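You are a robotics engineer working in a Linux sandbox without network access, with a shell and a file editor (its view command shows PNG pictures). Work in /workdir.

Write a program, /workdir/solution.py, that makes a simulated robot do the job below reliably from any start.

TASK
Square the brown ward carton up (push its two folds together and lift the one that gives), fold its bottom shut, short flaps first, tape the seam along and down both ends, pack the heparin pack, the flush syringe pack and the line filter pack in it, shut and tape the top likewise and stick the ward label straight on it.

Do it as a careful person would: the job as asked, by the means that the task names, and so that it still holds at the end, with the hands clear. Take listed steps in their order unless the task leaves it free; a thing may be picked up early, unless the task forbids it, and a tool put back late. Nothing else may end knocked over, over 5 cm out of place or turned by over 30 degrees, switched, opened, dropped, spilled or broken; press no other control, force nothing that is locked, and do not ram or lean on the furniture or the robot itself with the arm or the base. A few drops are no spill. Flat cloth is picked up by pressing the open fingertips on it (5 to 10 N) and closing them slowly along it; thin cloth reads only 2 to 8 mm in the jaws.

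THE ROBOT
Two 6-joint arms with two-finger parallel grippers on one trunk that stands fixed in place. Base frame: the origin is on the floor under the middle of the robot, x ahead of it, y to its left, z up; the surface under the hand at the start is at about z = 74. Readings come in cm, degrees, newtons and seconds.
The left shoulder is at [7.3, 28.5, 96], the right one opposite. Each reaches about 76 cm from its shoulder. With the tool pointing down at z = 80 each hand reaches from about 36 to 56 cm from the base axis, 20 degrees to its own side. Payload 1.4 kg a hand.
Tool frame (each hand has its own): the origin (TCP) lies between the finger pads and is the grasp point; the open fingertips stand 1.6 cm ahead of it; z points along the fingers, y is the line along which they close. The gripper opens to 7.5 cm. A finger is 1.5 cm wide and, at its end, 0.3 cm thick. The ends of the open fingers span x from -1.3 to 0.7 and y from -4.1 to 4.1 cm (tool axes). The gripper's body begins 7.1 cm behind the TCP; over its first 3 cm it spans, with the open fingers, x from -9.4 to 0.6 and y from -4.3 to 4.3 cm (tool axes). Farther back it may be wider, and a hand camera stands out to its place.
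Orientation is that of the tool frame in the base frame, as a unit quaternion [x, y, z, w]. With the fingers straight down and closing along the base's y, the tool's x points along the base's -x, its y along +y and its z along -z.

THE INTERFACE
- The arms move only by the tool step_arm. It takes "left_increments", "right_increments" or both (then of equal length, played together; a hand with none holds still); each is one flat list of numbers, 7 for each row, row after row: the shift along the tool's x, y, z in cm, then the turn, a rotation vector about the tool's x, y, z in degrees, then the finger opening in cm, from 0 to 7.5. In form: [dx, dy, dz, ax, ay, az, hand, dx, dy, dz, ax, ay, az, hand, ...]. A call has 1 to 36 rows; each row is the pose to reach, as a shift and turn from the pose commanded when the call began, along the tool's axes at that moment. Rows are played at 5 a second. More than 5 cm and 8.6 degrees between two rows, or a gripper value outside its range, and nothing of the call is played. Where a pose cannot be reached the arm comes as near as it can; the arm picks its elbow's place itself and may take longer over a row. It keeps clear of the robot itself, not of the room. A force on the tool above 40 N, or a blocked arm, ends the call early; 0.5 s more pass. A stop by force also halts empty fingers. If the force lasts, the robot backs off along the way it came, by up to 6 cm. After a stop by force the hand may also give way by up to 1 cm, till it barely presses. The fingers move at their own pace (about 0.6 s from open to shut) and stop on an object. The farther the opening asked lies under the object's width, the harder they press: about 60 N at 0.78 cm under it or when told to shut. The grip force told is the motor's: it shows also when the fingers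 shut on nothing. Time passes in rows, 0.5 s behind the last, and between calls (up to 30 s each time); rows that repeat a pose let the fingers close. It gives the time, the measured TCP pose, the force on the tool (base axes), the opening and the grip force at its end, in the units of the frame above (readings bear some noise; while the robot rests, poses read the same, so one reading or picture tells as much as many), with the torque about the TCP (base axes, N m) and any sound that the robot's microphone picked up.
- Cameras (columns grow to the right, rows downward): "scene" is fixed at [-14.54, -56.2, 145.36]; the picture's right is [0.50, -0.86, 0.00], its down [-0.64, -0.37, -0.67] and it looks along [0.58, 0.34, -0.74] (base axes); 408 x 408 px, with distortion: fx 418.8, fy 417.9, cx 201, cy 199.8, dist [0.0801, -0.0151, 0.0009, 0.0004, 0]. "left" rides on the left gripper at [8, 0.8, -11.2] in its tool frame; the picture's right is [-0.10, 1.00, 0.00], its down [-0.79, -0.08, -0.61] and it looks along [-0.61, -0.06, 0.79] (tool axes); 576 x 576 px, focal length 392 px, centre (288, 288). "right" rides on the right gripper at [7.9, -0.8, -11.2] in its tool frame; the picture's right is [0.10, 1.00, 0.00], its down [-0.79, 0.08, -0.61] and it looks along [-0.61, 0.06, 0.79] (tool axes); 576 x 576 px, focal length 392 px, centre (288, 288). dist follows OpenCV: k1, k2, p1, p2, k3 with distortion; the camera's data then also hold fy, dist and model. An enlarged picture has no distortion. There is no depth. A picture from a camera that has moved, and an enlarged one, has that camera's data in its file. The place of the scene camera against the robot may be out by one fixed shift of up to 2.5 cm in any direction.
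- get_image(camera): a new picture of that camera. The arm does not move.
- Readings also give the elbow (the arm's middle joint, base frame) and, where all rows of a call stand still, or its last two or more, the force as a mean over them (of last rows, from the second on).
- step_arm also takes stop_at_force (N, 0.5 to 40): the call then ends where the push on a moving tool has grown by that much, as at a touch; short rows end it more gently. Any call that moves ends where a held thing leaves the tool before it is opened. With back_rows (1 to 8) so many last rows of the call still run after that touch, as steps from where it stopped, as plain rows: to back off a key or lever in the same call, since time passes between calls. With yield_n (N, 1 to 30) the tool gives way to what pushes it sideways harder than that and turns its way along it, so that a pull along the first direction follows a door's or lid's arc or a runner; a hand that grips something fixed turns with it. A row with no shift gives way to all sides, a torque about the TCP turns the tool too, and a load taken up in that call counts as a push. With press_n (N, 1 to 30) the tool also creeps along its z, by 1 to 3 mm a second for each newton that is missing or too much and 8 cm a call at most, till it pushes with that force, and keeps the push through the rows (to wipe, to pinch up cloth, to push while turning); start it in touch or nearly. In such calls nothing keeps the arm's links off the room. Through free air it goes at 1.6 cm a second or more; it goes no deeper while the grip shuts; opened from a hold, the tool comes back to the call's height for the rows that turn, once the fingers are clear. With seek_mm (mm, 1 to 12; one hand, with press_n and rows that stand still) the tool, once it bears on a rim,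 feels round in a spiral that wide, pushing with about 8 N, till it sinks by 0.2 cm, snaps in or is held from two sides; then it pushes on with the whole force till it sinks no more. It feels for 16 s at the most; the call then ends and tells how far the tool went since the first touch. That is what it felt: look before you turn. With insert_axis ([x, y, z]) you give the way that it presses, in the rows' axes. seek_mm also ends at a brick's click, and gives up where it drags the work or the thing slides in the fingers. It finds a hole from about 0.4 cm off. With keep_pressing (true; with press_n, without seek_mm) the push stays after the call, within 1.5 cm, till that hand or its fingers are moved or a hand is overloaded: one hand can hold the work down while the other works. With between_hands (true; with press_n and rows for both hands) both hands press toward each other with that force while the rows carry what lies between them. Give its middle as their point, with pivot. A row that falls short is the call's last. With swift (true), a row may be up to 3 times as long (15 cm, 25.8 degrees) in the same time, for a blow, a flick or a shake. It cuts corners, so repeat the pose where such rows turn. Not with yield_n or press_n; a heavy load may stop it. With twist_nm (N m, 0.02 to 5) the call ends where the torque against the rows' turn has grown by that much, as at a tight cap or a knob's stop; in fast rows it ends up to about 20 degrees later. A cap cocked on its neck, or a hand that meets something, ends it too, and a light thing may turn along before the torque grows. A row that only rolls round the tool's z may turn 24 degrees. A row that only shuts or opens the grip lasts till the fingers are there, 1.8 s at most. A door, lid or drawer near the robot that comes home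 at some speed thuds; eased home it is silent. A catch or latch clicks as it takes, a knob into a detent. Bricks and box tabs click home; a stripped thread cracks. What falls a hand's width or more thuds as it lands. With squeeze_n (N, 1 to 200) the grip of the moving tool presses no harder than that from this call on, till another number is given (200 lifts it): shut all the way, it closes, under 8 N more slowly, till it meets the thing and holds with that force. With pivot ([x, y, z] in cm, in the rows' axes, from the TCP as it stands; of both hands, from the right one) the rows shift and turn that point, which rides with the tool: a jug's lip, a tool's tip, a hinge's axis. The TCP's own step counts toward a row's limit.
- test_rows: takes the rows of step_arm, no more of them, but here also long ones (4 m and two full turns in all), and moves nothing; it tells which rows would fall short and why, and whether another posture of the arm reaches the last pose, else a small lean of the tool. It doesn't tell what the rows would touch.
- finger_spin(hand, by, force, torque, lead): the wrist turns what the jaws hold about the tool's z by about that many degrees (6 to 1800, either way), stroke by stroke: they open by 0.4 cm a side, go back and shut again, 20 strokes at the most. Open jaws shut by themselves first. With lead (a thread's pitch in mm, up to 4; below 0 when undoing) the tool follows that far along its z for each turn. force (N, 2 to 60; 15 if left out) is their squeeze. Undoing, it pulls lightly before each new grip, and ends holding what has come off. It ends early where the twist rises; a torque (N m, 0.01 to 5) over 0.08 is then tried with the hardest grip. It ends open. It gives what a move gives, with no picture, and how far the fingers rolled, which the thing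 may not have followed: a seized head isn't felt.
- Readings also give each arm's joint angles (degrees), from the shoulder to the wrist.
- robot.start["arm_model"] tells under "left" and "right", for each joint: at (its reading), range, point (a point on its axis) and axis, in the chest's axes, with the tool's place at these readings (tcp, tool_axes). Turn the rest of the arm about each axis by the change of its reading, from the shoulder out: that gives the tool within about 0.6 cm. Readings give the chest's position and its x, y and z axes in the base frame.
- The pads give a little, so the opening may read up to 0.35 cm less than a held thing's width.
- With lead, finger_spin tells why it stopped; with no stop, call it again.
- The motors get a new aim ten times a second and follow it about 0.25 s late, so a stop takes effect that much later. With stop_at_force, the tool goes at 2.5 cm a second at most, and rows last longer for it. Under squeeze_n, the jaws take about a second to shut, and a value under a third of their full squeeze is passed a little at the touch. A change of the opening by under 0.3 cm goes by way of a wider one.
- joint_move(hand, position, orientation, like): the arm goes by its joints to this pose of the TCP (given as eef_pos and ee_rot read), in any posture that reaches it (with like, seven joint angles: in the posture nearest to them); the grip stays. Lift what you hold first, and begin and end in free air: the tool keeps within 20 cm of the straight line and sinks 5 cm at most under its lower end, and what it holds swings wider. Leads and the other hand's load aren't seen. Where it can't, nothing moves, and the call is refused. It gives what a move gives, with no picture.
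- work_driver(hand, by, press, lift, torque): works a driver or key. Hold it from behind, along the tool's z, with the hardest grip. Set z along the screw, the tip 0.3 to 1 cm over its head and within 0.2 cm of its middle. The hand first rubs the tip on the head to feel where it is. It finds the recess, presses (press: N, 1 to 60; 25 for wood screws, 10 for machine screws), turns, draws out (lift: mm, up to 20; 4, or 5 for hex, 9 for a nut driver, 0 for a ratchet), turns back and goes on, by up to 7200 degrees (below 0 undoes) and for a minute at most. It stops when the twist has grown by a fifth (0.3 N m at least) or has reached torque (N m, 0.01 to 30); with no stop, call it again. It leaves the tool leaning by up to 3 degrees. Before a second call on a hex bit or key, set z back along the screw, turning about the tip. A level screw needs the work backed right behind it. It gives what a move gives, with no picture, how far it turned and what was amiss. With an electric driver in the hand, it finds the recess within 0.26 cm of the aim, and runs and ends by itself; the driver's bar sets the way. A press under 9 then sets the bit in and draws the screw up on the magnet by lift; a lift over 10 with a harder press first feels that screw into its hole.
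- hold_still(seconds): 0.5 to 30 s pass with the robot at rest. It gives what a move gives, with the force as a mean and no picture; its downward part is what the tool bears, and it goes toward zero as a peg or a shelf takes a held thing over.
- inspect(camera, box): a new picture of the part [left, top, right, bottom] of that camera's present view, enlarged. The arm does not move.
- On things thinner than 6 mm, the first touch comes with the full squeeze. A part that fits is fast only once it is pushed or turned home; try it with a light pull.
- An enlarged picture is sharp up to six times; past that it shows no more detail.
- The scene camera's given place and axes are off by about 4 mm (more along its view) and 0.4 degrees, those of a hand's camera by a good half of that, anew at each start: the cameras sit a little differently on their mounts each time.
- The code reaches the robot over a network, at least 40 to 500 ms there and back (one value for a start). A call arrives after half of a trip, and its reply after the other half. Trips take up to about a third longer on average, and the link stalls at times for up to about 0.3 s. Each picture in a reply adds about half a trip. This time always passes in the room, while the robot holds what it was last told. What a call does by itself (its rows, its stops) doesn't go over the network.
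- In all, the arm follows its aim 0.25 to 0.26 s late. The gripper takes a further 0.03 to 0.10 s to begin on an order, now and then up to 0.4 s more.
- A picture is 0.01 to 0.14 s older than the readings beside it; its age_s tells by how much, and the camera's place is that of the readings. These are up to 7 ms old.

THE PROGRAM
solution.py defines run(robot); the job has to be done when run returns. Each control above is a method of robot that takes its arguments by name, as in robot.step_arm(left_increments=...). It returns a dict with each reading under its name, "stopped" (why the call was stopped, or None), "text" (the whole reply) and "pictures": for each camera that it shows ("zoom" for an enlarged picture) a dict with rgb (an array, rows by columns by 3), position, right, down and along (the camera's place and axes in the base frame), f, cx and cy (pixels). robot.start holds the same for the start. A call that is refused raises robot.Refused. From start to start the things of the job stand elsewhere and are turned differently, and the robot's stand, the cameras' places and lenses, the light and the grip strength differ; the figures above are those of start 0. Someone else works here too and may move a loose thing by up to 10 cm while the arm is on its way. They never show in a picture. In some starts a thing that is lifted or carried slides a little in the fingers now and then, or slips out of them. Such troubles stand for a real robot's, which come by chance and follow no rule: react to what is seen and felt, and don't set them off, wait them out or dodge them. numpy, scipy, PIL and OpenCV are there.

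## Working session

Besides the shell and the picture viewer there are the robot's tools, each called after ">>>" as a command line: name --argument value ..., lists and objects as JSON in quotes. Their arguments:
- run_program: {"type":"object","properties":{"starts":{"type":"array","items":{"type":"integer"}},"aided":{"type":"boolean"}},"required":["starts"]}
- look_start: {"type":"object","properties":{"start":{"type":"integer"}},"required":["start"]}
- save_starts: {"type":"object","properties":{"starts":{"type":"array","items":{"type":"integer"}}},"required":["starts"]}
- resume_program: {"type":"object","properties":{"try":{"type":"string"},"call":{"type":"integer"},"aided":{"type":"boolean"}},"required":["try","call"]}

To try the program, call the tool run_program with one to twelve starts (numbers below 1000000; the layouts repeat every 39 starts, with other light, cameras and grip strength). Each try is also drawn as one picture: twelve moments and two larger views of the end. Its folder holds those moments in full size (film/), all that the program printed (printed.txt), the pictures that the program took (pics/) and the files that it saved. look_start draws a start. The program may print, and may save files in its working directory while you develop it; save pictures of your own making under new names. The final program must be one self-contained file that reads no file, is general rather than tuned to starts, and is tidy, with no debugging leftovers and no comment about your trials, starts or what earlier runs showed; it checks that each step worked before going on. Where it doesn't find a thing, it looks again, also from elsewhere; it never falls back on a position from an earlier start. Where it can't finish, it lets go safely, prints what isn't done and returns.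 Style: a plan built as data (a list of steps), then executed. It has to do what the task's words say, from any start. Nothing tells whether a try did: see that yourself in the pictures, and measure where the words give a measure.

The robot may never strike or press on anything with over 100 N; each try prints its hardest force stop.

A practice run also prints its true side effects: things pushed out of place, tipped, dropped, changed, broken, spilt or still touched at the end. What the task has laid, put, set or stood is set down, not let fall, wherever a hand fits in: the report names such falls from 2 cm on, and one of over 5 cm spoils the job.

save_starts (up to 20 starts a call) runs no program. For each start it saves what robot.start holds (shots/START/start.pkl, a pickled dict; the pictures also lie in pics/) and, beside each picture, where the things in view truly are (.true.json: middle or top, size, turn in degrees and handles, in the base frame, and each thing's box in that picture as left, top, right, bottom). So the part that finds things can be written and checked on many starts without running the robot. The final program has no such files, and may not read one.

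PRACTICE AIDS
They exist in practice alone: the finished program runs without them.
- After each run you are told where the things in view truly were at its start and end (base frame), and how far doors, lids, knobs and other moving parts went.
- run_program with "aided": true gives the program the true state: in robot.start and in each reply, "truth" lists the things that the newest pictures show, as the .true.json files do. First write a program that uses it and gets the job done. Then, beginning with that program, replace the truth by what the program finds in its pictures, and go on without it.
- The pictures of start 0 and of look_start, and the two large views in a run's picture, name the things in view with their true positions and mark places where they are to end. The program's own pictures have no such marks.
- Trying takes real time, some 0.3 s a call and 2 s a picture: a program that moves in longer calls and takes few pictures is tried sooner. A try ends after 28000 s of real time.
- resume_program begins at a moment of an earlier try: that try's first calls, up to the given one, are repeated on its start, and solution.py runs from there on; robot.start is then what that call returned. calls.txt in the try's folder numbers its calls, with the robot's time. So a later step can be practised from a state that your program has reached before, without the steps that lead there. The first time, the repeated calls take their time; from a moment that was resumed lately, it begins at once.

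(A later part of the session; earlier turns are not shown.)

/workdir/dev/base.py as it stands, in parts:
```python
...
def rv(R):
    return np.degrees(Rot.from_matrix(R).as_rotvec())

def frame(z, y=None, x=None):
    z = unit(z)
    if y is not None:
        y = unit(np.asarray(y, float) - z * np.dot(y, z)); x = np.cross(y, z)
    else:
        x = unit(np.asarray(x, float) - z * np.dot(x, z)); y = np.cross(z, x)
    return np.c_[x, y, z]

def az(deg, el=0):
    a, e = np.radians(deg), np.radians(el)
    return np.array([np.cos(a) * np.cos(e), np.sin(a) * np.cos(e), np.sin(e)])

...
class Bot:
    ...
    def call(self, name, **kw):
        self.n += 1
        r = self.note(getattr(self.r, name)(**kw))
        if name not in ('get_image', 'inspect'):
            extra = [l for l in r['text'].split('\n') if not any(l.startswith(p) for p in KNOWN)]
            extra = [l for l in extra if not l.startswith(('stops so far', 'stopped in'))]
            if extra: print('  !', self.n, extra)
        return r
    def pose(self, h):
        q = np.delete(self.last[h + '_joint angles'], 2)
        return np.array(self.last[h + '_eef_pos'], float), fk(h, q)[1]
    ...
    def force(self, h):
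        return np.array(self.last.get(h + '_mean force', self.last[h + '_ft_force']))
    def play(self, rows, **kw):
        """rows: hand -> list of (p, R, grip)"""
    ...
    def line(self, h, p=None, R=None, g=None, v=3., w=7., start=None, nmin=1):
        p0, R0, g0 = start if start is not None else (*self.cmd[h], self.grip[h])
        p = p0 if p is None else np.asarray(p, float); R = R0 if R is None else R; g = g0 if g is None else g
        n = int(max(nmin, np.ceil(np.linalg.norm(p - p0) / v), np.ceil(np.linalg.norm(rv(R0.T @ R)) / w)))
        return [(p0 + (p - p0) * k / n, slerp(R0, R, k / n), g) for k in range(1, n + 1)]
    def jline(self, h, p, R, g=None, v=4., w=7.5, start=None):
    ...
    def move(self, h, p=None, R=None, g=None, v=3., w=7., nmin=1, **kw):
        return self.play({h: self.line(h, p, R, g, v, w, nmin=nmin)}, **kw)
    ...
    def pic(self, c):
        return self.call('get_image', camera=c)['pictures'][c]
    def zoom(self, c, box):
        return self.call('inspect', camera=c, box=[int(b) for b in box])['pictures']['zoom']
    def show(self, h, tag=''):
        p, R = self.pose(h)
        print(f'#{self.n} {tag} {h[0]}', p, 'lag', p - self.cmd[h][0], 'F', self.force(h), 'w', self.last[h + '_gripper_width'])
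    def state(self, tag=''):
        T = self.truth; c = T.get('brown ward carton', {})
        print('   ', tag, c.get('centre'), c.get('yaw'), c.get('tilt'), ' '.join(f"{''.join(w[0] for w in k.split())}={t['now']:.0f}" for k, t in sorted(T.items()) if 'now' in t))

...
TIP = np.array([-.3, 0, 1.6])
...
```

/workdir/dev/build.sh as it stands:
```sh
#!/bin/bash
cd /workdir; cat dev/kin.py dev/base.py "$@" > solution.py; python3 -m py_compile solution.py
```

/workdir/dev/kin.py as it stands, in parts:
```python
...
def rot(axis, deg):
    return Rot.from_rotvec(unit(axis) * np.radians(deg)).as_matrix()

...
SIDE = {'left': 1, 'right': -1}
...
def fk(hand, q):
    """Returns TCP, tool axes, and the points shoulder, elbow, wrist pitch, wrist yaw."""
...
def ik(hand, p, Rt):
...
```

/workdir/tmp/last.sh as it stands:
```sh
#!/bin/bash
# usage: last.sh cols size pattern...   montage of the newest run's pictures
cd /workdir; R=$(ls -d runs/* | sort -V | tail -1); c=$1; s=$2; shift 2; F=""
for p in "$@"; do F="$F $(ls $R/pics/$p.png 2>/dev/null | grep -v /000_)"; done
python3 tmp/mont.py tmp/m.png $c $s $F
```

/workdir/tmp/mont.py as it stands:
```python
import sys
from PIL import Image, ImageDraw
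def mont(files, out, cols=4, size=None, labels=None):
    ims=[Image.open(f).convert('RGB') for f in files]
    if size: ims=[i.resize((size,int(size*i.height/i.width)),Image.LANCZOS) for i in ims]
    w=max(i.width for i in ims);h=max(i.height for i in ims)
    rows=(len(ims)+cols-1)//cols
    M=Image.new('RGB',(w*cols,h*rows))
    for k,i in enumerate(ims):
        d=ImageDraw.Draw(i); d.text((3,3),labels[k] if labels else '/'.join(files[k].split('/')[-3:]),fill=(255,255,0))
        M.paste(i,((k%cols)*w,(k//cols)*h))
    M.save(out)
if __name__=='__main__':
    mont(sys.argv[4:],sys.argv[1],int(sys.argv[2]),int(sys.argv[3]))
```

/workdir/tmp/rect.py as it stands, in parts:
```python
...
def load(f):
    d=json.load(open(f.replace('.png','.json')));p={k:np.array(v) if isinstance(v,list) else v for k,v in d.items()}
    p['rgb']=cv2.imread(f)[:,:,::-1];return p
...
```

```bash
cd /workdir; cat >> dev/base.py <<'E'

def carton_frame(b):
    T = b.truth; C = np.array(T['brown ward carton']['centre']); C[2] = 74; u = az(T['brown ward carton']['yaw'] + 180)
    v = np.cross(Z, u)
    return (lambda s, t, z=0: C + u * (11 - s) + v * t + Z * z), u, v

def servo(b, h, P, R, at, n=3, tol=.06, **kw):
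    """Bring the tool point at to P by correcting the command with the lag."""
    for k in range(n):
        p, Rm = b.pose(h); e = P - (p + Rm @ at)
        if np.abs(e).max() < tol: break
        b.move(h, b.cmd[h][0] + e, R, nmin=1, **kw)
    p, Rm = b.pose(h)
    return p + Rm @ at - P
E
cat > dev/e6.py <<'E'
def run(robot):
    b=Bot(robot); T=b.truth
    at,u,v=carton_frame(b)
    d=az(-62); R=frame(az(-62,-20),x=az(-152)); s=-np.sign(R[2,1]); A=np.array([-.3,s*3.95,1.6])
    tip=lambda: b.pose('left')[0]+b.pose('left')[1]@A
    P=at(18.5,12.6)-d*1.5
    print(ik('left',P-R@A,R))
    S=at(18.5,-13.3); Rr=frame(-Z,x=v)
    b.play({'left':b.jline('left',P+Z*12-R@A,R,7.5),'right':b.jline('right',S+Z*10,Rr,0)})
    b.play({'left':b.line('left',P+Z*1.2-R@A,v=2),'right':b.line('right',S+Z*1.6,v=2)})
    b.move('left',P-Z*.8-R@A,nmin=5); z0=tip()[2]; b.show('left'); print('z0',z0)
    b.move('left',P+Z*1.5-R@A)
    P[2]=z0+.45; print(servo(b,'left',P,R,A,5))
    box=(0,150,200,350) if s<0 else (376,150,576,350)
    for k in range(9):
        b.move('left',b.cmd['left'][0]+d*(1 if k<4 else 2),nmin=3)
        print(k,tip()-P,b.force('left'),end='');b.state()
        if k in (0,2,4,8): b.pic('left')
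    b.zoom('scene',(20,140,290,408))
    for k in range(3):
        b.move('left',b.cmd['left'][0]+Z*2,nmin=3); print('up',b.force('left'),end='');b.state()
    b.zoom('scene',(20,140,290,408))
    b.move('left',b.cmd['left'][0]-d*14+Z*4); b.pic('left'); b.state('out')
    b.call('hold_still',seconds=10); b.zoom('scene',(20,140,290,408)); b.state('10s')
E
dev/build.sh dev/e6.py
```

```text
(no output)
```

>>> run_program --starts '[9]' --aided true

```text
start 9: the program ran to its end; ended at 36 s after 28 calls; force stops 0; side effects: wc filter is still touched; picture: runs/016_start9/film.png
truly, at the start (base frame, cm): brown ward carton middle [44.1, -23.5, 74.2], turned -120.0 degrees; heparin pack middle [56.6, -9.4, 76.1], turned -34.0 degrees; brown ward carton inside top [40.1, -21.1, 81.8], turned -120.0 degrees; flush syringe pack middle [65.3, -1.5, 75.8], turned -77.0 degrees; line filter pack middle [53.8, -41.0, 76.0], turned 33.0 degrees; ward label middle [77.4, -15.9, 81.5], turned -116.0 degrees; brown ward carton back bottom flap middle [28.7, -31.8, 75.1], turned to 0.0 degrees (shut 90.0, open 0.0); brown ward carton front bottom flap middle [36.2, -18.9, 74.2], turned to 0.0 degrees (shut 90.0, open 0.0); brown ward carton left bottom flap middle [38.4, -16.0, 74.8], turned to 0.0 degrees (shut 90.0, open 0.0); brown ward carton right bottom flap middle [27.2, -35.0, 74.4], turned to -0.0 degrees (shut 90.0, open 0.0); brown ward carton back wall middle [36.5, -36.4, 75.1], turned to 178.0 degrees (shut 90.0, open 0.0); brown ward carton left wall middle [45.9, -20.5, 74.8], turned to 2.0 degrees (shut 90.0, open 0.0); brown ward carton right wall middle [34.8, -39.5, 74.4], turned to 2.0 degrees (shut 90.0, open 0.0);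 brown ward carton back top flap middle [44.4, -41.0, 75.1], turned to 0.0 degrees (shut 90.0, open 0.0); brown ward carton front top flap middle [52.0, -28.1, 74.2], turned to 0.0 degrees (shut 90.0, open 0.0); brown ward carton left top flap middle [53.4, -24.9, 74.8], turned to 0.0 degrees (shut 90.0, open 0.0)
truly, at the end (base frame, cm): brown ward carton middle [44.1, -23.5, 74.2], turned -120.0 degrees; heparin pack middle [56.6, -9.4, 76.1], turned -34.0 degrees; flush syringe pack middle [65.3, -1.5, 75.8], turned -77.0 degrees; line filter pack middle [53.8, -41.0, 76.0], turned 33.0 degrees; ward label middle [77.4, -15.9, 81.5], turned -116.0 degrees; brown ward carton front top flap middle [52.0, -28.1, 74.2], turned to 0.0 degrees (shut 90.0, open 0.0); brown ward carton back top flap middle [44.4, -41.0, 75.1], turned to 0.0 degrees (shut 90.0, open 0.0); brown ward carton left top flap middle [53.4, -24.9, 74.8], turned to 0.0 degrees (shut 90.0, open 0.0); brown ward carton right top flap middle [42.3, -43.9, 74.4], turned to -0.0 degrees (shut 90.0, open 0.0); brown ward carton back wall middle [36.5, -36.4, 75.1], turned to 178.0 degrees (shut 90.0, open 0.0); brown ward carton left wall middle [45.9, -20.5, 74.8], turned to 2.0 degrees (shut 90.0, open 0.0); brown ward carton right wall middle [34.8, -39.5, 74.4], turned to 2.0 degrees (shut 90.0, open 0.0); brown ward carton back bottom flap middle [28.7, -31.8, 75.1], turned to 0.0 degrees (shut 90.0, open 0.0); brown ward carton front bottom flap middle [36.2, -18.9, 74.2], turned to 0.0 degrees (shut 90.0, open 0.0); brown ward carton right bottom flap middle [27.2, -35.0, 74.4], turned to -0.0 degrees (shut 90.0, open 0.0); brown ward carton left bottom flap middle [38.4, -16.0, 74.8], turned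 to 0.0 degrees (shut 90.0, open 0.0)
truly, parts that move: brown ward carton back bottom flap turns from 90 (shut) to 0 (open) degrees: 0 at the start, 0 to 0 on the way, 0 at the end; brown ward carton front bottom flap turns from 90 (shut) to 0 (open) degrees: 0 at the start, 0 to 0 on the way, 0 at the end; brown ward carton left bottom flap turns from 90 (shut) to 0 (open) degrees: 0 at the start, 0 to 0 on the way, 0 at the end; brown ward carton right bottom flap turns from 90 (shut) to 0 (open) degrees: -0 at the start, -0 to -0 on the way, -0 at the end; brown ward carton back wall turns from 90 (shut) to 0 (open) degrees: 178 at the start, 178 to 178 on the way, 178 at the end; brown ward carton left wall turns from 90 (shut) to 0 (open) degrees: 2 at the start, 2 to 2 on the way, 2 at the end; brown ward carton right wall turns from 90 (shut) to 0 (open) degrees: 2 at the start, 2 to 2 on the way, 2 at the end; brown ward carton back top flap turns from 90 (shut) to 0 (open) degrees: 0 at the start, 0 to 0 on the way, 0 at the end
(array([ 62.58,  58.54, 112.69, -61.23,  90.54,  90.2 ]), np.float64(26.765218438320034))
  ! 2 ["left hand out of reach, approached as far as the arm can: row 4 (row 4: the arm would meet the robot's body; short by 1.1 cm and 0.0 degrees)"]
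  ! 3 ["left hand out of reach, approached as far as the arm can: row 1 (row 1: the arm would meet the robot's body; short by 0.4 cm and 0.0 degrees)"]
#3  l [ 28.31 -22.32  84.15] lag [-0.09  0.06  6.69] F [-0.2  1.   1.1] w 7.5
z0 79.8913620126625
[-0.01 -0.02 -0.03]
0 [ 0.57 -0.93  0.09] [-0.9  1.4  0. ]     [44.1, -23.5, 74.2] -120.0 0 bbf=0 btf=0 bw=178 fbf=0 ftf=0 lbf=0 ltf=0 lw=2 rbf=-0 rtf=-0 rw=2
1 [ 1.12 -1.71  0.19] [-0.7  0.4  1.1]     [44.1, -23.5, 74.2] -120.0 0 bbf=0 btf=0 bw=178 fbf=0 ftf=0 lbf=0 ltf=0 lw=2 rbf=-0 rtf=-0 rw=2
2 [ 1.59 -2.65  0.1 ] [-1.   0.3  1.2]     [44.1, -23.5, 74.2] -120.0 0 bbf=0 btf=0 bw=178 fbf=0 ftf=0 lbf=0 ltf=0 lw=2 rbf=-0 rtf=-0 rw=2
3 [ 2.07 -3.54  0.09] [-0.1  1.8  1.8]     [44.1, -23.5, 74.2] -120.0 0 bbf=0 btf=0 bw=178 fbf=0 ftf=0 lbf=0 ltf=0 lw=2 rbf=-0 rtf=-0 rw=2
4 [ 2.94 -5.27  0.12] [-0.8  1.4  0.5]     [44.1, -23.5, 74.2] -120.0 0 bbf=0 btf=0 bw=178 fbf=0 ftf=0 lbf=0 ltf=0 lw=2 rbf=-0 rtf=-0 rw=2
5 [ 3.87 -7.09  0.1 ] [-0.7  1.5  0.2]     [44.1, -23.5, 74.2] -120.0 0 bbf=0 btf=0 bw=178 fbf=0 ftf=0 lbf=0 ltf=0 lw=2 rbf=-0 rtf=-0 rw=2
6 [ 4.86 -8.89  0.08] [-1.2  2.4  1.4]     [44.1, -23.5, 74.2] -120.0 0 bbf=0 btf=0 bw=178 fbf=0 ftf=0 lbf=0 ltf=0 lw=2 rbf=-0 rtf=-0 rw=2
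7 [  5.75 -10.67   0.09] [-1.5  2.4  0.3]     [44.1, -23.5, 74.2] -120.0 0 bbf=0 btf=0 bw=178 fbf=0 ftf=0 lbf=0 ltf=0 lw=2 rbf=-0 rtf=-0 rw=2
8 [  6.64 -12.38   0.05] [-1.3  3.5  1. ]     [44.1, -23.5, 74.2] -120.0 0 bbf=0 btf=0 bw=178 fbf=0 ftf=0 lbf=0 ltf=0 lw=2 rbf=-0 rtf=-0 rw=2
up [ 0.  -0.9 -1.4]     [44.1, -23.5, 74.2] -120.0 0 bbf=0 btf=0 bw=178 fbf=0 ftf=0 lbf=0 ltf=0 lw=2 rbf=-0 rtf=-0 rw=2
up [ 0.5 -0.6 -1.2]     [44.1, -23.5, 74.2] -120.0 0 bbf=0 btf=0 bw=178 fbf=0 ftf=0 lbf=0 ltf=0 lw=2 rbf=-0 rtf=-0 rw=2
up [ 1.2 -1.6 -1. ]     [44.1, -23.5, 74.2] -120.0 0 bbf=0 btf=0 bw=178 fbf=0 ftf=0 lbf=0 ltf=0 lw=2 rbf=-0 rtf=-0 rw=2
    out [44.1, -23.5, 74.2] -120.0 0 bbf=0 btf=0 bw=178 fbf=0 ftf=0 lbf=0 ltf=0 lw=2 rbf=-0 rtf=-0 rw=2
    10s [44.1, -23.5, 74.2] -120.0 0 bbf=0 btf=0 bw=178 fbf=0 ftf=0 lbf=0 ltf=0 lw=2 rbf=-0 rtf=-0 rw=2
```

```bash
cd /workdir; cat > dev/e7.py <<'E'
import pickle,re
def run(robot):
    b=Bot(robot); rng=np.random.default_rng(0); out=[]
    for h in ('left','right'):
        o='right' if h=='left' else 'left'
        b.play({h:b.jline(h,np.array([36,22*SIDE[h],100.]),frame(-Z,x=-X),7.5),o:b.jline(o,np.array([25,45*SIDE[o],102.]),frame(-Z,x=-X),7.5)})
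        while sum(x[0]==h for x in out)<170:
            p=np.array([rng.uniform(12,36),rng.uniform(-58,5),rng.uniform(75,80)])
            R=rot(az(rng.uniform(0,360)),rng.uniform(0,80))@frame(-Z,x=az(rng.uniform(0,360)))
            q,m=ik(h,p,R)
            if m<5 or ik(h,p+Z*14,R)[1]<3: continue
            w=fk(h,q)[2]
            if min(p[0],w[2][0],w[3][0])>24: continue
            rows=b.jline(h,p+Z*14,R,v=15,w=25)[-30:]+[(p+Z*14*k,R,7.5) for k in (.66,.33,0)]
            p0,R0=b.cmd[h]
            inc=[round(float(x),4) for P,Q,g in rows for x in (*(R0.T@(P-p0)),*rv(R0.T@Q),7.5)]
            try: t=robot.test_rows(**{h+'_increments':inc})['text']
            except robot.Refused as e: t='REF '+str(e)
            out.append((h,p,R,len(rows),t))
    pickle.dump(out,open('self.pkl','wb'))
E
dev/build.sh dev/e7.py; python3 - <<'E'
import pickle,numpy as np
L=pickle.load(open('/workdir/tmp/lay.pkl','rb'))
for s,T in L.items():
    t=T.get('inside'); a=np.radians(t['yaw']+180); u=np.array([np.cos(a),np.sin(a)]); v=np.array([-u[1],u[0]])
    c=np.array(t['top'][:2])-4.7*v-7.5*u
    print(s,'(%.0f,%.0f) %.0f'%(*c,t['yaw']+180),end=' | ')
E
```

```text
0 (30,-31) 16 | 1 (37,-31) 38 | 2 (31,-26) 45 | 3 (35,-40) 49 | 4 (31,-22) 48 | 5 (33,-29) 22 | 6 (34,-30) 45 | 7 (25,-37) 48 | 8 (27,-22) 45 | 9 (40,-30) 60 | 10 (38,-26) 19 | 11 (34,-25) 48 | 12 (27,-22) 45 | 13 (28,-11) 55 | 14 (38,-26) 45 | 15 (35,-34) 34 | 16 (40,-31) 40 | 17 (37,-8) 112 | 18 (31,-33) 45 | 19 (34,-30) 45 | 20 (34,-30) 45 | 21 (32,-44) 73 | 22 (46,-33) 47 | 23 (35,-22) 72 | 24 (28,-27) 38 | 25 (26,-37) 58 | 26 (38,-27) 38 | 27 (42,-34) 38 | 28 (28,-28) 32 | 29 (31,-33) 45 | 30 (35,-20) 62 | 31 (31,-33) 45 | 32 (34,-37) 45 | 33 (28,-24) 26 | 34 (43,-27) 59 | 35 (27,-28) 52 | 36 (24,-33) 45 | 37 (30,-39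) 33 | 38 (34,-44) 45 | 
```

>>> run_program --starts '[9]' --aided true

```text
start 9: the program ran to its end; ended at 39 s after 342 calls; force stops 0; side effects: none; picture: runs/017_start9/film.png
truly, at the start (base frame, cm): brown ward carton middle [44.1, -23.5, 74.2], turned -120.0 degrees; heparin pack middle [56.6, -9.4, 76.1], turned -34.0 degrees; brown ward carton inside top [40.1, -21.1, 81.8], turned -120.0 degrees; flush syringe pack middle [65.3, -1.5, 75.8], turned -77.0 degrees; line filter pack middle [53.8, -41.0, 76.0], turned 33.0 degrees; ward label middle [77.4, -15.9, 81.5], turned -116.0 degrees; brown ward carton back bottom flap middle [28.7, -31.8, 75.1], turned to 0.0 degrees (shut 90.0, open 0.0); brown ward carton front bottom flap middle [36.2, -18.9, 74.2], turned to 0.0 degrees (shut 90.0, open 0.0); brown ward carton left bottom flap middle [38.4, -16.0, 74.8], turned to 0.0 degrees (shut 90.0, open 0.0); brown ward carton right bottom flap middle [27.2, -35.0, 74.4], turned to -0.0 degrees (shut 90.0, open 0.0); brown ward carton back wall middle [36.5, -36.4, 75.1], turned to 178.0 degrees (shut 90.0, open 0.0); brown ward carton left wall middle [45.9, -20.5, 74.8], turned to 2.0 degrees (shut 90.0, open 0.0); brown ward carton right wall middle [34.8, -39.5, 74.4], turned to 2.0 degrees (shut 90.0, open 0.0); brown ward carton back top flap middle [44.4, -41.0, 75.1], turned to 0.0 degrees (shut 90.0, open 0.0); brown ward carton front top flap middle [52.0, -28.1, 74.2], turned to 0.0 degrees (shut 90.0, open 0.0); brown ward carton left top flap middle [53.4, -24.9, 74.8], turned to 0.0 degrees (shut 90.0, open 0.0)
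truly, at the end (base frame, cm): brown ward carton middle [44.1, -23.5, 74.2], turned -120.0 degrees; heparin pack middle [56.6, -9.4, 76.1], turned -34.0 degrees; brown ward carton inside top [40.1, -21.1, 81.8], turned -120.0 degrees; flush syringe pack middle [65.3, -1.5, 75.8], turned -77.0 degrees; line filter pack middle [53.8, -41.0, 76.0], turned 33.0 degrees; ward label middle [77.4, -15.9, 81.5], turned -116.0 degrees; brown ward carton back wall middle [36.5, -36.4, 75.1], turned to 178.0 degrees (shut 90.0, open 0.0); brown ward carton back bottom flap middle [28.7, -31.8, 75.1], turned to 0.0 degrees (shut 90.0, open 0.0); brown ward carton right wall middle [34.8, -39.5, 74.4], turned to 2.0 degrees (shut 90.0, open 0.0); brown ward carton right bottom flap middle [27.2, -35.0, 74.4], turned to -0.0 degrees (shut 90.0, open 0.0); brown ward carton right top flap middle [42.3, -43.9, 74.4], turned to -0.0 degrees (shut 90.0, open 0.0); brown ward carton back top flap middle [44.4, -41.0, 75.1], turned to 0.0 degrees (shut 90.0, open 0.0); red tape gun middle [17.1, -57.4, 76.9], turned -50.0 degrees; brown ward carton front bottom flap middle [36.2, -18.9, 74.2], turned to 0.0 degrees (shut 90.0, open 0.0); brown ward carton left wall middle [45.9, -20.5, 74.8], turned to 2.0 degrees (shut 90.0, open 0.0); brown ward carton left bottom flap middle [38.4, -16.0, 74.8], turned to 0.0 degrees (shut 90.0, open 0.0)
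truly, parts that move: brown ward carton back bottom flap turns from 90 (shut) to 0 (open) degrees: 0 at the start, 0 to 0 on the way, 0 at the end; brown ward carton front bottom flap turns from 90 (shut) to 0 (open) degrees: 0 at the start, 0 to 0 on the way, 0 at the end; brown ward carton left bottom flap turns from 90 (shut) to 0 (open) degrees: 0 at the start, 0 to 0 on the way, 0 at the end; brown ward carton right bottom flap turns from 90 (shut) to 0 (open) degrees: -0 at the start, -0 to -0 on the way, -0 at the end; brown ward carton back wall turns from 90 (shut) to 0 (open) degrees: 178 at the start, 178 to 178 on the way, 178 at the end; brown ward carton left wall turns from 90 (shut) to 0 (open) degrees: 2 at the start, 2 to 2 on the way, 2 at the end; brown ward carton right wall turns from 90 (shut) to 0 (open) degrees: 2 at the start, 2 to 2 on the way, 2 at the end; brown ward carton back top flap turns from 90 (shut) to 0 (open) degrees: 0 at the start, 0 to 0 on the way, 0 at the end
  ! 2 ['the left forearm leant on something, up to 30 N']
STOP 2 stopped in row 5 (left hand): the arm was blocked; the commanded pose is now the measured one
```

```bash
cd /workdir; cat > tmp/self.py <<'E'
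import pickle,re,collections
exec(open('dev/kin.py').read())
D=pickle.load(open('runs/017_start9/self.pkl','rb'))
print(collections.Counter(re.sub(r'[\d.-]+','#',d[4])[:200] for d in D).most_common(12))
E
python3 tmp/self.py
```

```text
[('every row is in reach', 91), ("left hand would fall short: row #, #, # (row #: the arm would meet the robot's body; short by # cm and # degrees; no clear posture reaches the last pose from here)", 47), ("right hand would fall short: row #, #, # (row #: the arm would meet the robot's body; short by # cm and # degrees; no clear posture reaches the last pose from here)", 32), ("right hand would fall short: row #, # (row #: the arm would meet the robot's body; short by # cm and # degrees; no clear posture reaches the last pose from here)", 19), ("left hand would fall short: row #, # (row #: the arm would meet the robot's body; short by # cm and # degrees; no clear posture reaches the last pose from here)", 18), ("right hand would fall short: row #, # (row #: the arm would meet the robot's body; short by # cm and # degrees; no clear posture reaches the last pose from here; it does with the tool turned by [#, #,", 17), ('left hand would fall short: row #, #, #, # (row #: the arm would meet the other arm; short by # cm and # degrees; no clear posture reaches the last pose from here)', 16), ("right hand would fall short: row #, #, #, # (row #: the arm would meet the robot's body; short by # cm and # degrees; no clear posture reaches the last pose from here)", 16), ("right hand would fall short: row # (row #: the arm would meet the robot's body; short by # cm and # degrees; no clear posture reaches the last pose from here; it does with the tool turned by [#, #, #]", 15), ("left hand would fall short: row #, # (row #: the arm would meet the robot's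 body; short by # cm and # degrees; no clear posture reaches the last pose from here; it does with the tool turned by [#, #, ", 14), ("left hand would fall short: row # (row #: the arm would meet the robot's body; short by # cm and # degrees; no clear posture reaches the last pose from here; it does with the tool turned by [#, #, #] ", 13), ("left hand would fall short: row #, #, #, # (row #: the arm would meet the robot's body; short by # cm and # degrees; no clear posture reaches the last pose from here)", 8)]
```

```bash
cd /workdir; cat > tmp/self.py <<'E'
import pickle,re,collections
exec(open('dev/kin.py').read())
from scipy.optimize import minimize
D=pickle.load(open('runs/017_start9/self.pkl','rb'))
S=[]
for h,p,R,n,t in D:
    if 'other arm' in t or 'REF' in t: continue
    m=re.search(r'short: row ([\d, ]+)',t); bad=[int(x) for x in re.findall(r'\d+',m.group(1))] if m else []
    if bad and 'body' not in t: continue
    if bad and min(bad)<n-3: continue
    for k,f in enumerate((1,.66,.33,0)):
        row=n-3+k; q,mm=ik(h,p+Z*14*f,R)
        if mm<0: continue
        S.append((h,p+Z*14*f,R,fk(h,q)[2],row in bad))
        if row in bad: break
y=np.array([s[4] for s in S]);print(len(S),y.sum())
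def pts(s):
    h,p,R,w,_=s
    G=[[(-.3,a,1.4) for a in(-4,4)],[(x,a,-6.5) for x in(-9,0) for a in(-4,4)],[(-4.4,0,z) for z in(-9,-12)],[(-4.4,0,-16.6)],[(8,0,-11)]]
    return [np.array([p+R@g for g in gg]) for gg in G]+[w[2][None],np.array([w[2]+(w[1]-w[2])*k for k in(.25,.5,.75)])]
P=[pts(s) for s in S]; P=[np.array([p[i] for p in P]) for i in range(7)]
def clear(a):
    lo=np.array([-8,-a[9],78.5]);hi=np.array([a[7],a[9],a[8]])
    out=[]
    for i,Q in enumerate(P):
        d=np.maximum(lo-Q,Q-hi); d=np.linalg.norm(np.maximum(d,0),axis=-1)+np.minimum(d.max(-1),0)
        d2=np.hypot(np.maximum(np.hypot(Q[...,0]-6,np.abs(Q[...,1])-30)-a[10],0),np.maximum(Q[...,2]-99,0))
        out.append(np.minimum(d,d2).min(1)-a[i])
    return np.min(out,0)
a0=np.array([1.5,2,4,4,0,4,3,16.5,84.5,43,5.])
f=lambda a: np.logaddexp(0,clear(a)*np.where(y,1,-1)/.3).sum()+.3*((a-a0)**2).sum()
r=minimize(f,a0,method='Powell');c=clear(r.x);print(r.x.round(1),((c<0)!=y).sum(),np.sort(c[y])[-8:].round(1),np.sort(c[~y])[:8].round(1))
E
python3 tmp/self.py
```

```text
902 219
[ 1.5  2.8  3.6  3.9  2.5  4.   3.  15.9 84.9 42.8  5.1] 51 [0.8 1.  1.2 1.2 1.4 1.5 2.4 3. ] [-1.  -0.9 -0.8 -0.8 -0.6 -0.4 -0.4 -0.3]
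```

```bash
cd /workdir; python3 - <<'E'
s=open('dev/e6.py').read()
s=s.replace("az(-62)","az(-55)").replace("az(-62,-20),x=az(-152)","az(-55,-20),x=az(-145)").replace("Rr=frame(-Z,x=v)","Rr=frame(az(-15,-62),x=az(165))")
s=s.replace("S+Z*10,Rr","S+Z*10-Rr@TIP,Rr").replace("S+Z*1.6,v=2","S-Rr@TIP,v=2").replace("print('z0',z0)","print('z0',z0)\n    if z0>75: return")
s=s.replace("b.zoom('scene',(20,140,290,408))","b.pic('scene')")
open('dev/e6.py','w').write(s)
E
dev/build.sh dev/e6.py
```

```text
(no output)
```

>>> run_program --starts '[22]' --aided true

```text
start 22: the program ran to its end; ended at 46 s after 31 calls; force stops 0; side effects: wc box back is still touched; picture: runs/018_start22/film.png
truly, at the start (base frame, cm): brown ward carton middle [51.3, -27.7, 74.2], turned -133.0 degrees; heparin pack middle [60.4, -4.8, 76.1], turned -135.0 degrees; brown ward carton inside top [47.9, -24.5, 81.8], turned -133.0 degrees; flush syringe pack middle [67.6, -9.9, 75.8], turned -116.0 degrees; line filter pack middle [73.7, -28.7, 76.0], turned 63.0 degrees; ward label middle [79.2, -13.8, 81.5], turned -128.0 degrees; brown ward carton back bottom flap middle [34.4, -32.4, 75.1], turned to 0.0 degrees (shut 90.0, open 0.0); brown ward carton back wall middle [41.1, -38.7, 75.1], turned to 178.0 degrees (shut 90.0, open 0.0); brown ward carton front bottom flap middle [44.6, -21.5, 74.2], turned to 0.0 degrees (shut 90.0, open 0.0); brown ward carton left bottom flap middle [47.3, -19.2, 74.8], turned to 0.0 degrees (shut 90.0, open 0.0); red tape gun middle [26.2, -54.9, 76.9], turned -41.0 degrees; brown ward carton back top flap middle [47.7, -44.9, 75.1], turned to 0.0 degrees (shut 90.0, open 0.0); brown ward carton left wall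 middle [53.7, -25.2, 74.8], turned to 2.0 degrees (shut 90.0, open 0.0); brown ward carton front top flap middle [58.0, -34.0, 74.2], turned to 0.0 degrees (shut 90.0, open 0.0); brown ward carton left top flap middle [60.1, -31.1, 74.8], turned to 0.0 degrees (shut 90.0, open 0.0)
truly, at the end (base frame, cm): brown ward carton middle [57.7, -33.9, 74.2], turned -124.0 degrees; heparin pack middle [60.4, -4.8, 76.1], turned -135.0 degrees; brown ward carton inside top [53.8, -31.3, 81.9], turned -124.0 degrees; flush syringe pack middle [67.6, -9.9, 75.8], turned -116.0 degrees; line filter pack middle [76.7, -29.0, 76.0], turned 95.0 degrees; ward label middle [79.2, -13.8, 81.5], turned -128.0 degrees; brown ward carton back top flap middle [56.9, -51.4, 75.1], turned to -0.4 degrees (shut 90.0, open 0.0); brown ward carton front top flap middle [65.3, -39.0, 74.2], turned to 0.8 degrees (shut 90.0, open 0.0); brown ward carton back wall middle [49.3, -46.3, 75.1], turned to 178.0 degrees (shut 90.0, open 0.0); brown ward carton left top flap middle [66.9, -35.9, 74.8], turned to -0.5 degrees (shut 90.0, open 0.0); brown ward carton left wall middle [59.7, -31.0, 74.8], turned to 2.0 degrees (shut 90.0, open 0.0); brown ward carton back bottom flap middle [41.7, -41.2, 75.1], turned to -0.4 degrees (shut 90.0, open 0.0); brown ward carton front bottom flap middle [50.1, -28.8, 74.2], turned to 0.2 degrees (shut 90.0, open 0.0); brown ward carton left bottom flap middle [52.4, -26.1, 74.8], turned to -0.3 degrees (shut 90.0, open 0.0); brown ward carton right bottom flap middle [40.1, -44.3, 74.4], turned to -0.1 degrees (shut 90.0, open 0.0); carton leaflet middle [67.0, -64.3, 87.3], turned -129.0 degrees
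truly, parts that move: brown ward carton back bottom flap turns from 90 (shut) to 0 (open) degrees: 0 at the start, -0.7 to 0 on the way, -0.4 at the end; brown ward carton back wall turns from 90 (shut) to 0 (open) degrees: 178 at the start, 178 to 178 on the way, 178 at the end; brown ward carton front bottom flap turns from 90 (shut) to 0 (open) degrees: 0 at the start, 0 to 4.9 on the way, 0.2 at the end; brown ward carton left bottom flap turns from 90 (shut) to 0 (open) degrees: 0 at the start, -4.3 to 0 on the way, -0.3 at the end; brown ward carton back top flap turns from 90 (shut) to 0 (open) degrees: 0 at the start, -6.9 to 2 on the way, -0.4 at the end; brown ward carton left wall turns from 90 (shut) to 0 (open) degrees: 2 at the start, 2 to 2 on the way, 2 at the end; brown ward carton front top flap turns from 90 (shut) to 0 (open) degrees: 0 at the start, 0 to 7.4 on the way, 0.8 at the end; brown ward carton left top flap turns from 90 (shut) to 0 (open) degrees: 0 at the start, -6.7 to 0 on the way, -0.5 at the end
(array([ 57.34,  62.53, 100.57, -53.08,  92.19,  90.8 ]), np.float64(27.2008350462704))
#3  l [ 35.88 -23.65  78.5 ] lag [ 0.1  -0.24  1.04] F [-3.3  3.9  5. ] w 7.49
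z0 74.24659507538232
[-0.07 -0.03 -0.04]
0 [ 0.61 -0.95  0.34] [-0.6  0.6  0.8]     [52.1, -28.0, 74.6] -133.0 3 bbf=0 btf=2 bw=178 fbf=-0 ftf=2 lbf=0 ltf=-2 lw=2
1 [ 1.16 -1.76  0.27] [-0.2  1.2  0.6]     [52.1, -28.0, 74.6] -133.0 3 bbf=0 btf=2 bw=178 fbf=-0 ftf=2 lbf=0 ltf=-2 lw=2 rbf=-0
2 [ 1.73 -2.57  0.2 ] [-0.9  2.2  0.2]     [52.1, -28.0, 74.6] -133.0 3 bbf=0 btf=2 bw=178 fbf=-0 ftf=2 lbf=0 ltf=-2 lw=2 rbf=-0
3 [ 2.19 -3.23 -0.04] [-1.1  3.7  0.7]     [52.1, -28.0, 74.6] -133.0 3 bbf=0 btf=2 bw=178 fbf=0 ftf=2 lbf=0 ltf=-2 lw=2 rbf=-0
4 [ 2.89 -4.81 -0.25] [-6.   8.   3.2]     [52.1, -28.0, 74.6] -133.0 3 bbf=0 btf=2 bw=178 fbf=0 ftf=1 lbf=-0 ltf=-1 lw=2 rbf=-0
5 [ 3.82 -6.73 -0.23] [-6.4  6.8  3.8]     [52.1, -28.0, 74.6] -133.0 3 bbf=0 btf=1 bw=178 fbf=1 ftf=2 lbf=-0 ltf=-1 lw=2 rbf=-0
6 [ 4.8  -8.4  -0.18] [-6.1  7.3  3. ]     [52.1, -28.0, 74.6] -133.0 3 bbf=0 btf=-1 bw=178 fbf=2 ftf=2 lbf=-1 ltf=-1 lw=2 rbf=-0
7 [  5.81 -10.06  -0.14] [-5.7  7.2  2.7]     [52.1, -28.0, 74.6] -133.0 3 bbf=0 btf=-1 bw=178 fbf=2 ftf=2 lbf=-2 ltf=-1 lw=2 rbf=-0
8 [  6.92 -11.88  -0.14] [-6.6  7.6  4.2]     [52.1, -28.0, 74.6] -133.0 3 bbf=0 btf=-1 bw=178 fbf=2 ftf=2 lbf=-2 ltf=-1 lw=2 rbf=-0
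up [ 0.7 -2.6 -3.5]     [57.7, -34.2, 74.4] -123.0 3 bbf=0 btf=-2 bw=178 fbf=3 ftf=3 lbf=-2 ltf=-2 lw=2 rbf=-0
up [ 2.3 -3.5 -5.2]     [57.8, -34.0, 74.8] -124.0 7 bbf=-0 btf=-6 bw=178 fbf=4 ftf=6 lbf=-4 ltf=-6 lw=2 rbf=-0
up [ 1.9 -2.7 -6. ]     [57.9, -34.0, 75.2] -124.0 9 bbf=-1 btf=-7 bw=178 fbf=5 ftf=7 lbf=-4 ltf=-7 lw=2 rbf=-0
    out [57.7, -33.9, 74.2] -124.0 0 bbf=-0 btf=-0 bw=178 fbf=0 ftf=1 lbf=-0 ltf=-0 lw=2 rbf=-0
    10s [57.7, -33.9, 74.2] -124.0 0 bbf=-0 btf=-0 bw=178 fbf=0 ftf=1 lbf=-0 ltf=-0 lw=2 rbf=-0
```

```bash
cd /workdir; tmp/last.sh 4 380 '*left' '*scene'
```

```text
(no output)
```

View /workdir/tmp/m.png

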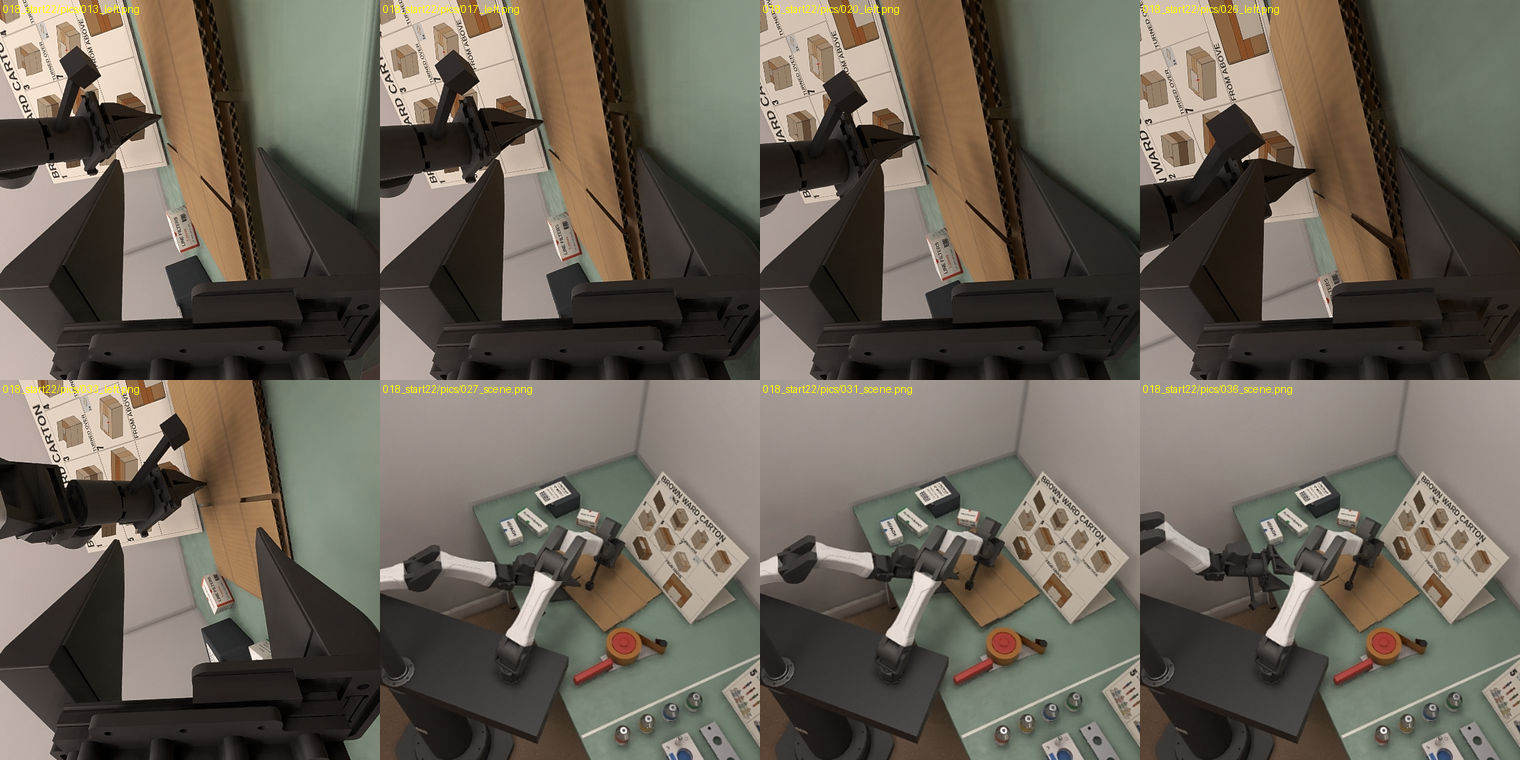

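```bash
cd /workdir; cat > dev/e6.py <<'E'
def run(robot):
    b=Bot(robot); T=b.truth
    at,u,v=carton_frame(b)
    d=az(-55); R=frame(az(-55,-20),x=az(-145)); s=-np.sign(R[2,1]); A=np.array([-.3,s*3.95,1.6])
    tip=lambda: b.pose('left')[0]+b.pose('left')[1]@A
    P=at(18.5,12.6)-d*1.5
    S=at(19,-14.6); Rr=frame(-Z+u*.5,x=v); print(ik('right',S-Rr@TIP,Rr))
    b.play({'left':b.jline('left',P+Z*12-R@A,R,7.5),'right':b.jline('right',S+Z*8-Rr@TIP,Rr,0)})
    b.play({'left':b.line('left',P+Z*1.2-R@A,v=2),'right':b.line('right',S-Z*.1-Rr@TIP,v=2)})
    b.move('right',S+v*1.3-Z*.1-Rr@TIP,nmin=3)
    b.move('left',P-Z*.4-R@A,nmin=5); z0=tip()[2]; b.show('left'); b.show('right'); print('z0',z0)
    b.move('left',P+Z*1.5-R@A)
    P[2]=z0+.42; print(servo(b,'left',P,R,A,5))
    box=(330,160,450,280)
    for k,x in enumerate((.7,1.3,1.9,2.5,4,6,8,10)):
        b.move('left',b.cmd['left'][0]+d*(x-(tip()-P)@d if k<4 else 2)-Z*(tip()[2]-P[2])*(k<3),nmin=3)
        if k in (0,1,2,4): b.zoom('left',box)
        if k==7: b.pic('left')
        print(k,tip()-P,b.force('left'),end='');b.state()
    b.pic('scene')
    for k in range(3):
        b.move('left',b.cmd['left'][0]+Z*2,nmin=3); print('up',b.force('left'),end='');b.state()
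    b.pic('left')
    b.move('left',b.cmd['left'][0]-d*14+Z*2); b.pic('scene'); b.state('out')
E
dev/build.sh dev/e6.py
```

```text
(no output)
```

>>> run_program --starts '[22]' --aided true

```text
start 22: the program ran to its end; ended at 34 s after 29 calls; force stops 0; side effects: wc box back bottom is still touched; picture: runs/019_start22/film.png
truly, at the start (base frame, cm): brown ward carton middle [51.3, -27.7, 74.2], turned -133.0 degrees; heparin pack middle [60.4, -4.8, 76.1], turned -135.0 degrees; brown ward carton inside top [47.9, -24.5, 81.8], turned -133.0 degrees; flush syringe pack middle [67.6, -9.9, 75.8], turned -116.0 degrees; line filter pack middle [73.7, -28.7, 76.0], turned 63.0 degrees; ward label middle [79.2, -13.8, 81.5], turned -128.0 degrees; brown ward carton back bottom flap middle [34.4, -32.4, 75.1], turned to 0.0 degrees (shut 90.0, open 0.0); brown ward carton back wall middle [41.1, -38.7, 75.1], turned to 178.0 degrees (shut 90.0, open 0.0); brown ward carton front bottom flap middle [44.6, -21.5, 74.2], turned to 0.0 degrees (shut 90.0, open 0.0); brown ward carton left bottom flap middle [47.3, -19.2, 74.8], turned to 0.0 degrees (shut 90.0, open 0.0); red tape gun middle [26.2, -54.9, 76.9], turned -41.0 degrees; brown ward carton back top flap middle [47.7, -44.9, 75.1], turned to 0.0 degrees (shut 90.0, open 0.0); brown ward carton left wall middle [53.7, -25.2, 74.8], turned to 2.0 degrees (shut 90.0, open 0.0); brown ward carton front top flap middle [58.0, -34.0, 74.2], turned to 0.0 degrees (shut 90.0, open 0.0); brown ward carton left top flap middle [60.1, -31.1, 74.8], turned to 0.0 degrees (shut 90.0, open 0.0)
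truly, at the end (base frame, cm): heparin pack middle [60.4, -4.8, 76.1], turned -135.0 degrees; brown ward carton inside top [44.3, -18.3, 87.2], turned -132.0 degrees; flush syringe pack middle [67.6, -9.9, 75.8], turned -116.0 degrees; line filter pack middle [74.4, -28.9, 76.0], turned 72.0 degrees; ward label middle [79.2, -13.8, 81.5], turned -128.0 degrees; brown ward carton back bottom flap middle [29.9, -25.2, 81.7], turned to -2.7 degrees (shut 90.0, open 0.0); brown ward carton front bottom flap middle [39.6, -13.7, 81.1], turned to -1.6 degrees (shut 90.0, open 0.0); brown ward carton right bottom flap middle [27.7, -27.8, 80.6], turned to -0.0 degrees (shut 90.0, open 0.0); brown ward carton left bottom flap middle [42.4, -11.5, 81.8], turned to 1.6 degrees (shut 90.0, open 0.0); brown ward carton back wall middle [36.4, -30.8, 78.7], turned to 177.7 degrees (shut 90.0, open 0.0); brown ward carton back top flap middle [43.0, -36.5, 76.0], turned to 0.1 degrees (shut 90.0, open 0.0); brown ward carton left wall middle [48.7, -17.0, 79.3], turned to 2.3 degrees (shut 90.0, open 0.0); brown ward carton left top flap middle [55.0, -22.4, 76.6], turned to -0.2 degrees (shut 90.0, open 0.0); carton leaflet middle [67.0, -64.3, 87.3], turned -129.0 degrees; red tape gun middle [26.2, -54.9, 76.9], turned -41.0 degrees; label feeder middle [81.2, -15.4, 77.7], turned -128.0 degrees
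truly, parts that move: brown ward carton back bottom flap turns from 90 (shut) to 0 (open) degrees: 0 at the start, -6.5 to 0 on the way, -2.7 at the end; brown ward carton back wall turns from 90 (shut) to 0 (open) degrees: 178 at the start, 177.7 to 178 on the way, 177.7 at the end; brown ward carton front bottom flap turns from 90 (shut) to 0 (open) degrees: 0 at the start, -2.4 to 0 on the way, -1.6 at the end; brown ward carton left bottom flap turns from 90 (shut) to 0 (open) degrees: 0 at the start, -0.1 to 1.9 on the way, 1.6 at the end; brown ward carton back top flap turns from 90 (shut) to 0 (open) degrees: 0 at the start, 0 to 0.5 on the way, 0.1 at the end; brown ward carton left wall turns from 90 (shut) to 0 (open) degrees: 2 at the start, 2 to 2.3 on the way, 2.3 at the end; brown ward carton front top flap turns from 90 (shut) to 0 (open) degrees: 0 at the start, 0 to 0.6 on the way, 0.6 at the end; brown ward carton left top flap turns from 90 (shut) to 0 (open) degrees: 0 at the start, -0.2 to 0 on the way, -0.2 at the end
(array([-24.9 ,  73.08,  44.59,  53.5 ,  64.84,  20.07]), np.float64(30.83071290841075))
#4  l [ 35.89 -23.62  78.54] lag [ 0.11 -0.21  0.68] F [-2.6  4.   3.8] w 7.47
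#4  r [ 55.7  -43.64  75.82] lag [ 0.84 -0.7   0.49] F [ 1.7 -4.1  6.5] w 0.0
z0 74.28474699302348
[ 0.03 -0.03 -0.03]
0 [ 0.38 -0.6   0.36] [-1.   1.9  0.7]     [51.3, -27.7, 74.2] -133.0 0 bbf=0 btf=0 bw=178 fbf=0 ftf=0 lbf=0 ltf=0 lw=2
1 [ 0.76 -1.1  -0.01] [-0.5  1.5  1.1]     [51.3, -27.7, 74.2] -133.0 0 bbf=0 btf=0 bw=178 fbf=0 ftf=0 lbf=0 ltf=0 lw=2
2 [ 1.13 -1.57 -0.  ] [-0.3  1.   0.9]     [51.3, -27.7, 74.2] -133.0 0 bbf=0 btf=0 bw=178 fbf=0 ftf=0 lbf=0 ltf=0 lw=2
3 [ 1.47 -2.05  0.02] [-1.2  2.5  1.7]     [51.5, -28.0, 74.2] -133.0 0 bbf=-0 btf=0 bw=178 fbf=-0 ftf=0 lbf=0 ltf=0 lw=2
4 [ 2.2  -3.78  0.02] [-2.4  2.8  2.3]     [51.5, -28.4, 74.2] -132.0 0 bbf=-4 btf=0 bw=178 fbf=-1 ftf=0 lbf=0 ltf=0 lw=2
5 [ 3.23 -5.45 -0.03] [-9.8 14.7  8.2]     [51.8, -28.9, 74.2] -131.0 0 bbf=-6 btf=0 bw=178 fbf=-0 ftf=0 lbf=-0 ltf=-0 lw=2
6 [ 4.35 -7.07 -0.  ] [-8.9 15.   8.6]     [53.0, -30.3, 74.2] -130.0 0 bbf=-6 btf=0 bw=178 fbf=-0 ftf=0 lbf=-0 ltf=-0 lw=2
7 [ 5.49 -8.69  0.05] [-12.1  15.9   9.4]     [54.2, -31.8, 74.2] -130.0 0 bbf=-6 btf=0 bw=178 fbf=-0 ftf=0 lbf=-0 ltf=-0 lw=2 rbf=-0
up [-4.2  3.  -0.4]     [54.2, -31.8, 74.2] -130.0 0 bbf=-6 btf=0 bw=178 fbf=-2 ftf=0 lbf=0 ltf=-0 lw=2 rbf=-0
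up [-1.9  1.8 -1.9]     [54.2, -31.8, 74.2] -130.0 0 bbf=-6 btf=0 bw=178 fbf=-2 ftf=0 lbf=1 ltf=-0 lw=2 rbf=-0
up [-2.   0.7 -0.4]     [54.2, -31.8, 74.2] -130.0 0 bbf=-4 btf=0 bw=178 fbf=-2 ftf=1 lbf=2 ltf=-0 lw=2 rbf=-0
    out [54.2, -31.8, 74.2] -130.0 0 bbf=-3 btf=0 bw=178 fbf=-2 ftf=1 lbf=2 ltf=-0 lw=2 rbf=-0
```

```bash
cd /workdir; tmp/last.sh 4 330 '*zoom' '*left' '*scene'
```

```text
(no output)
```

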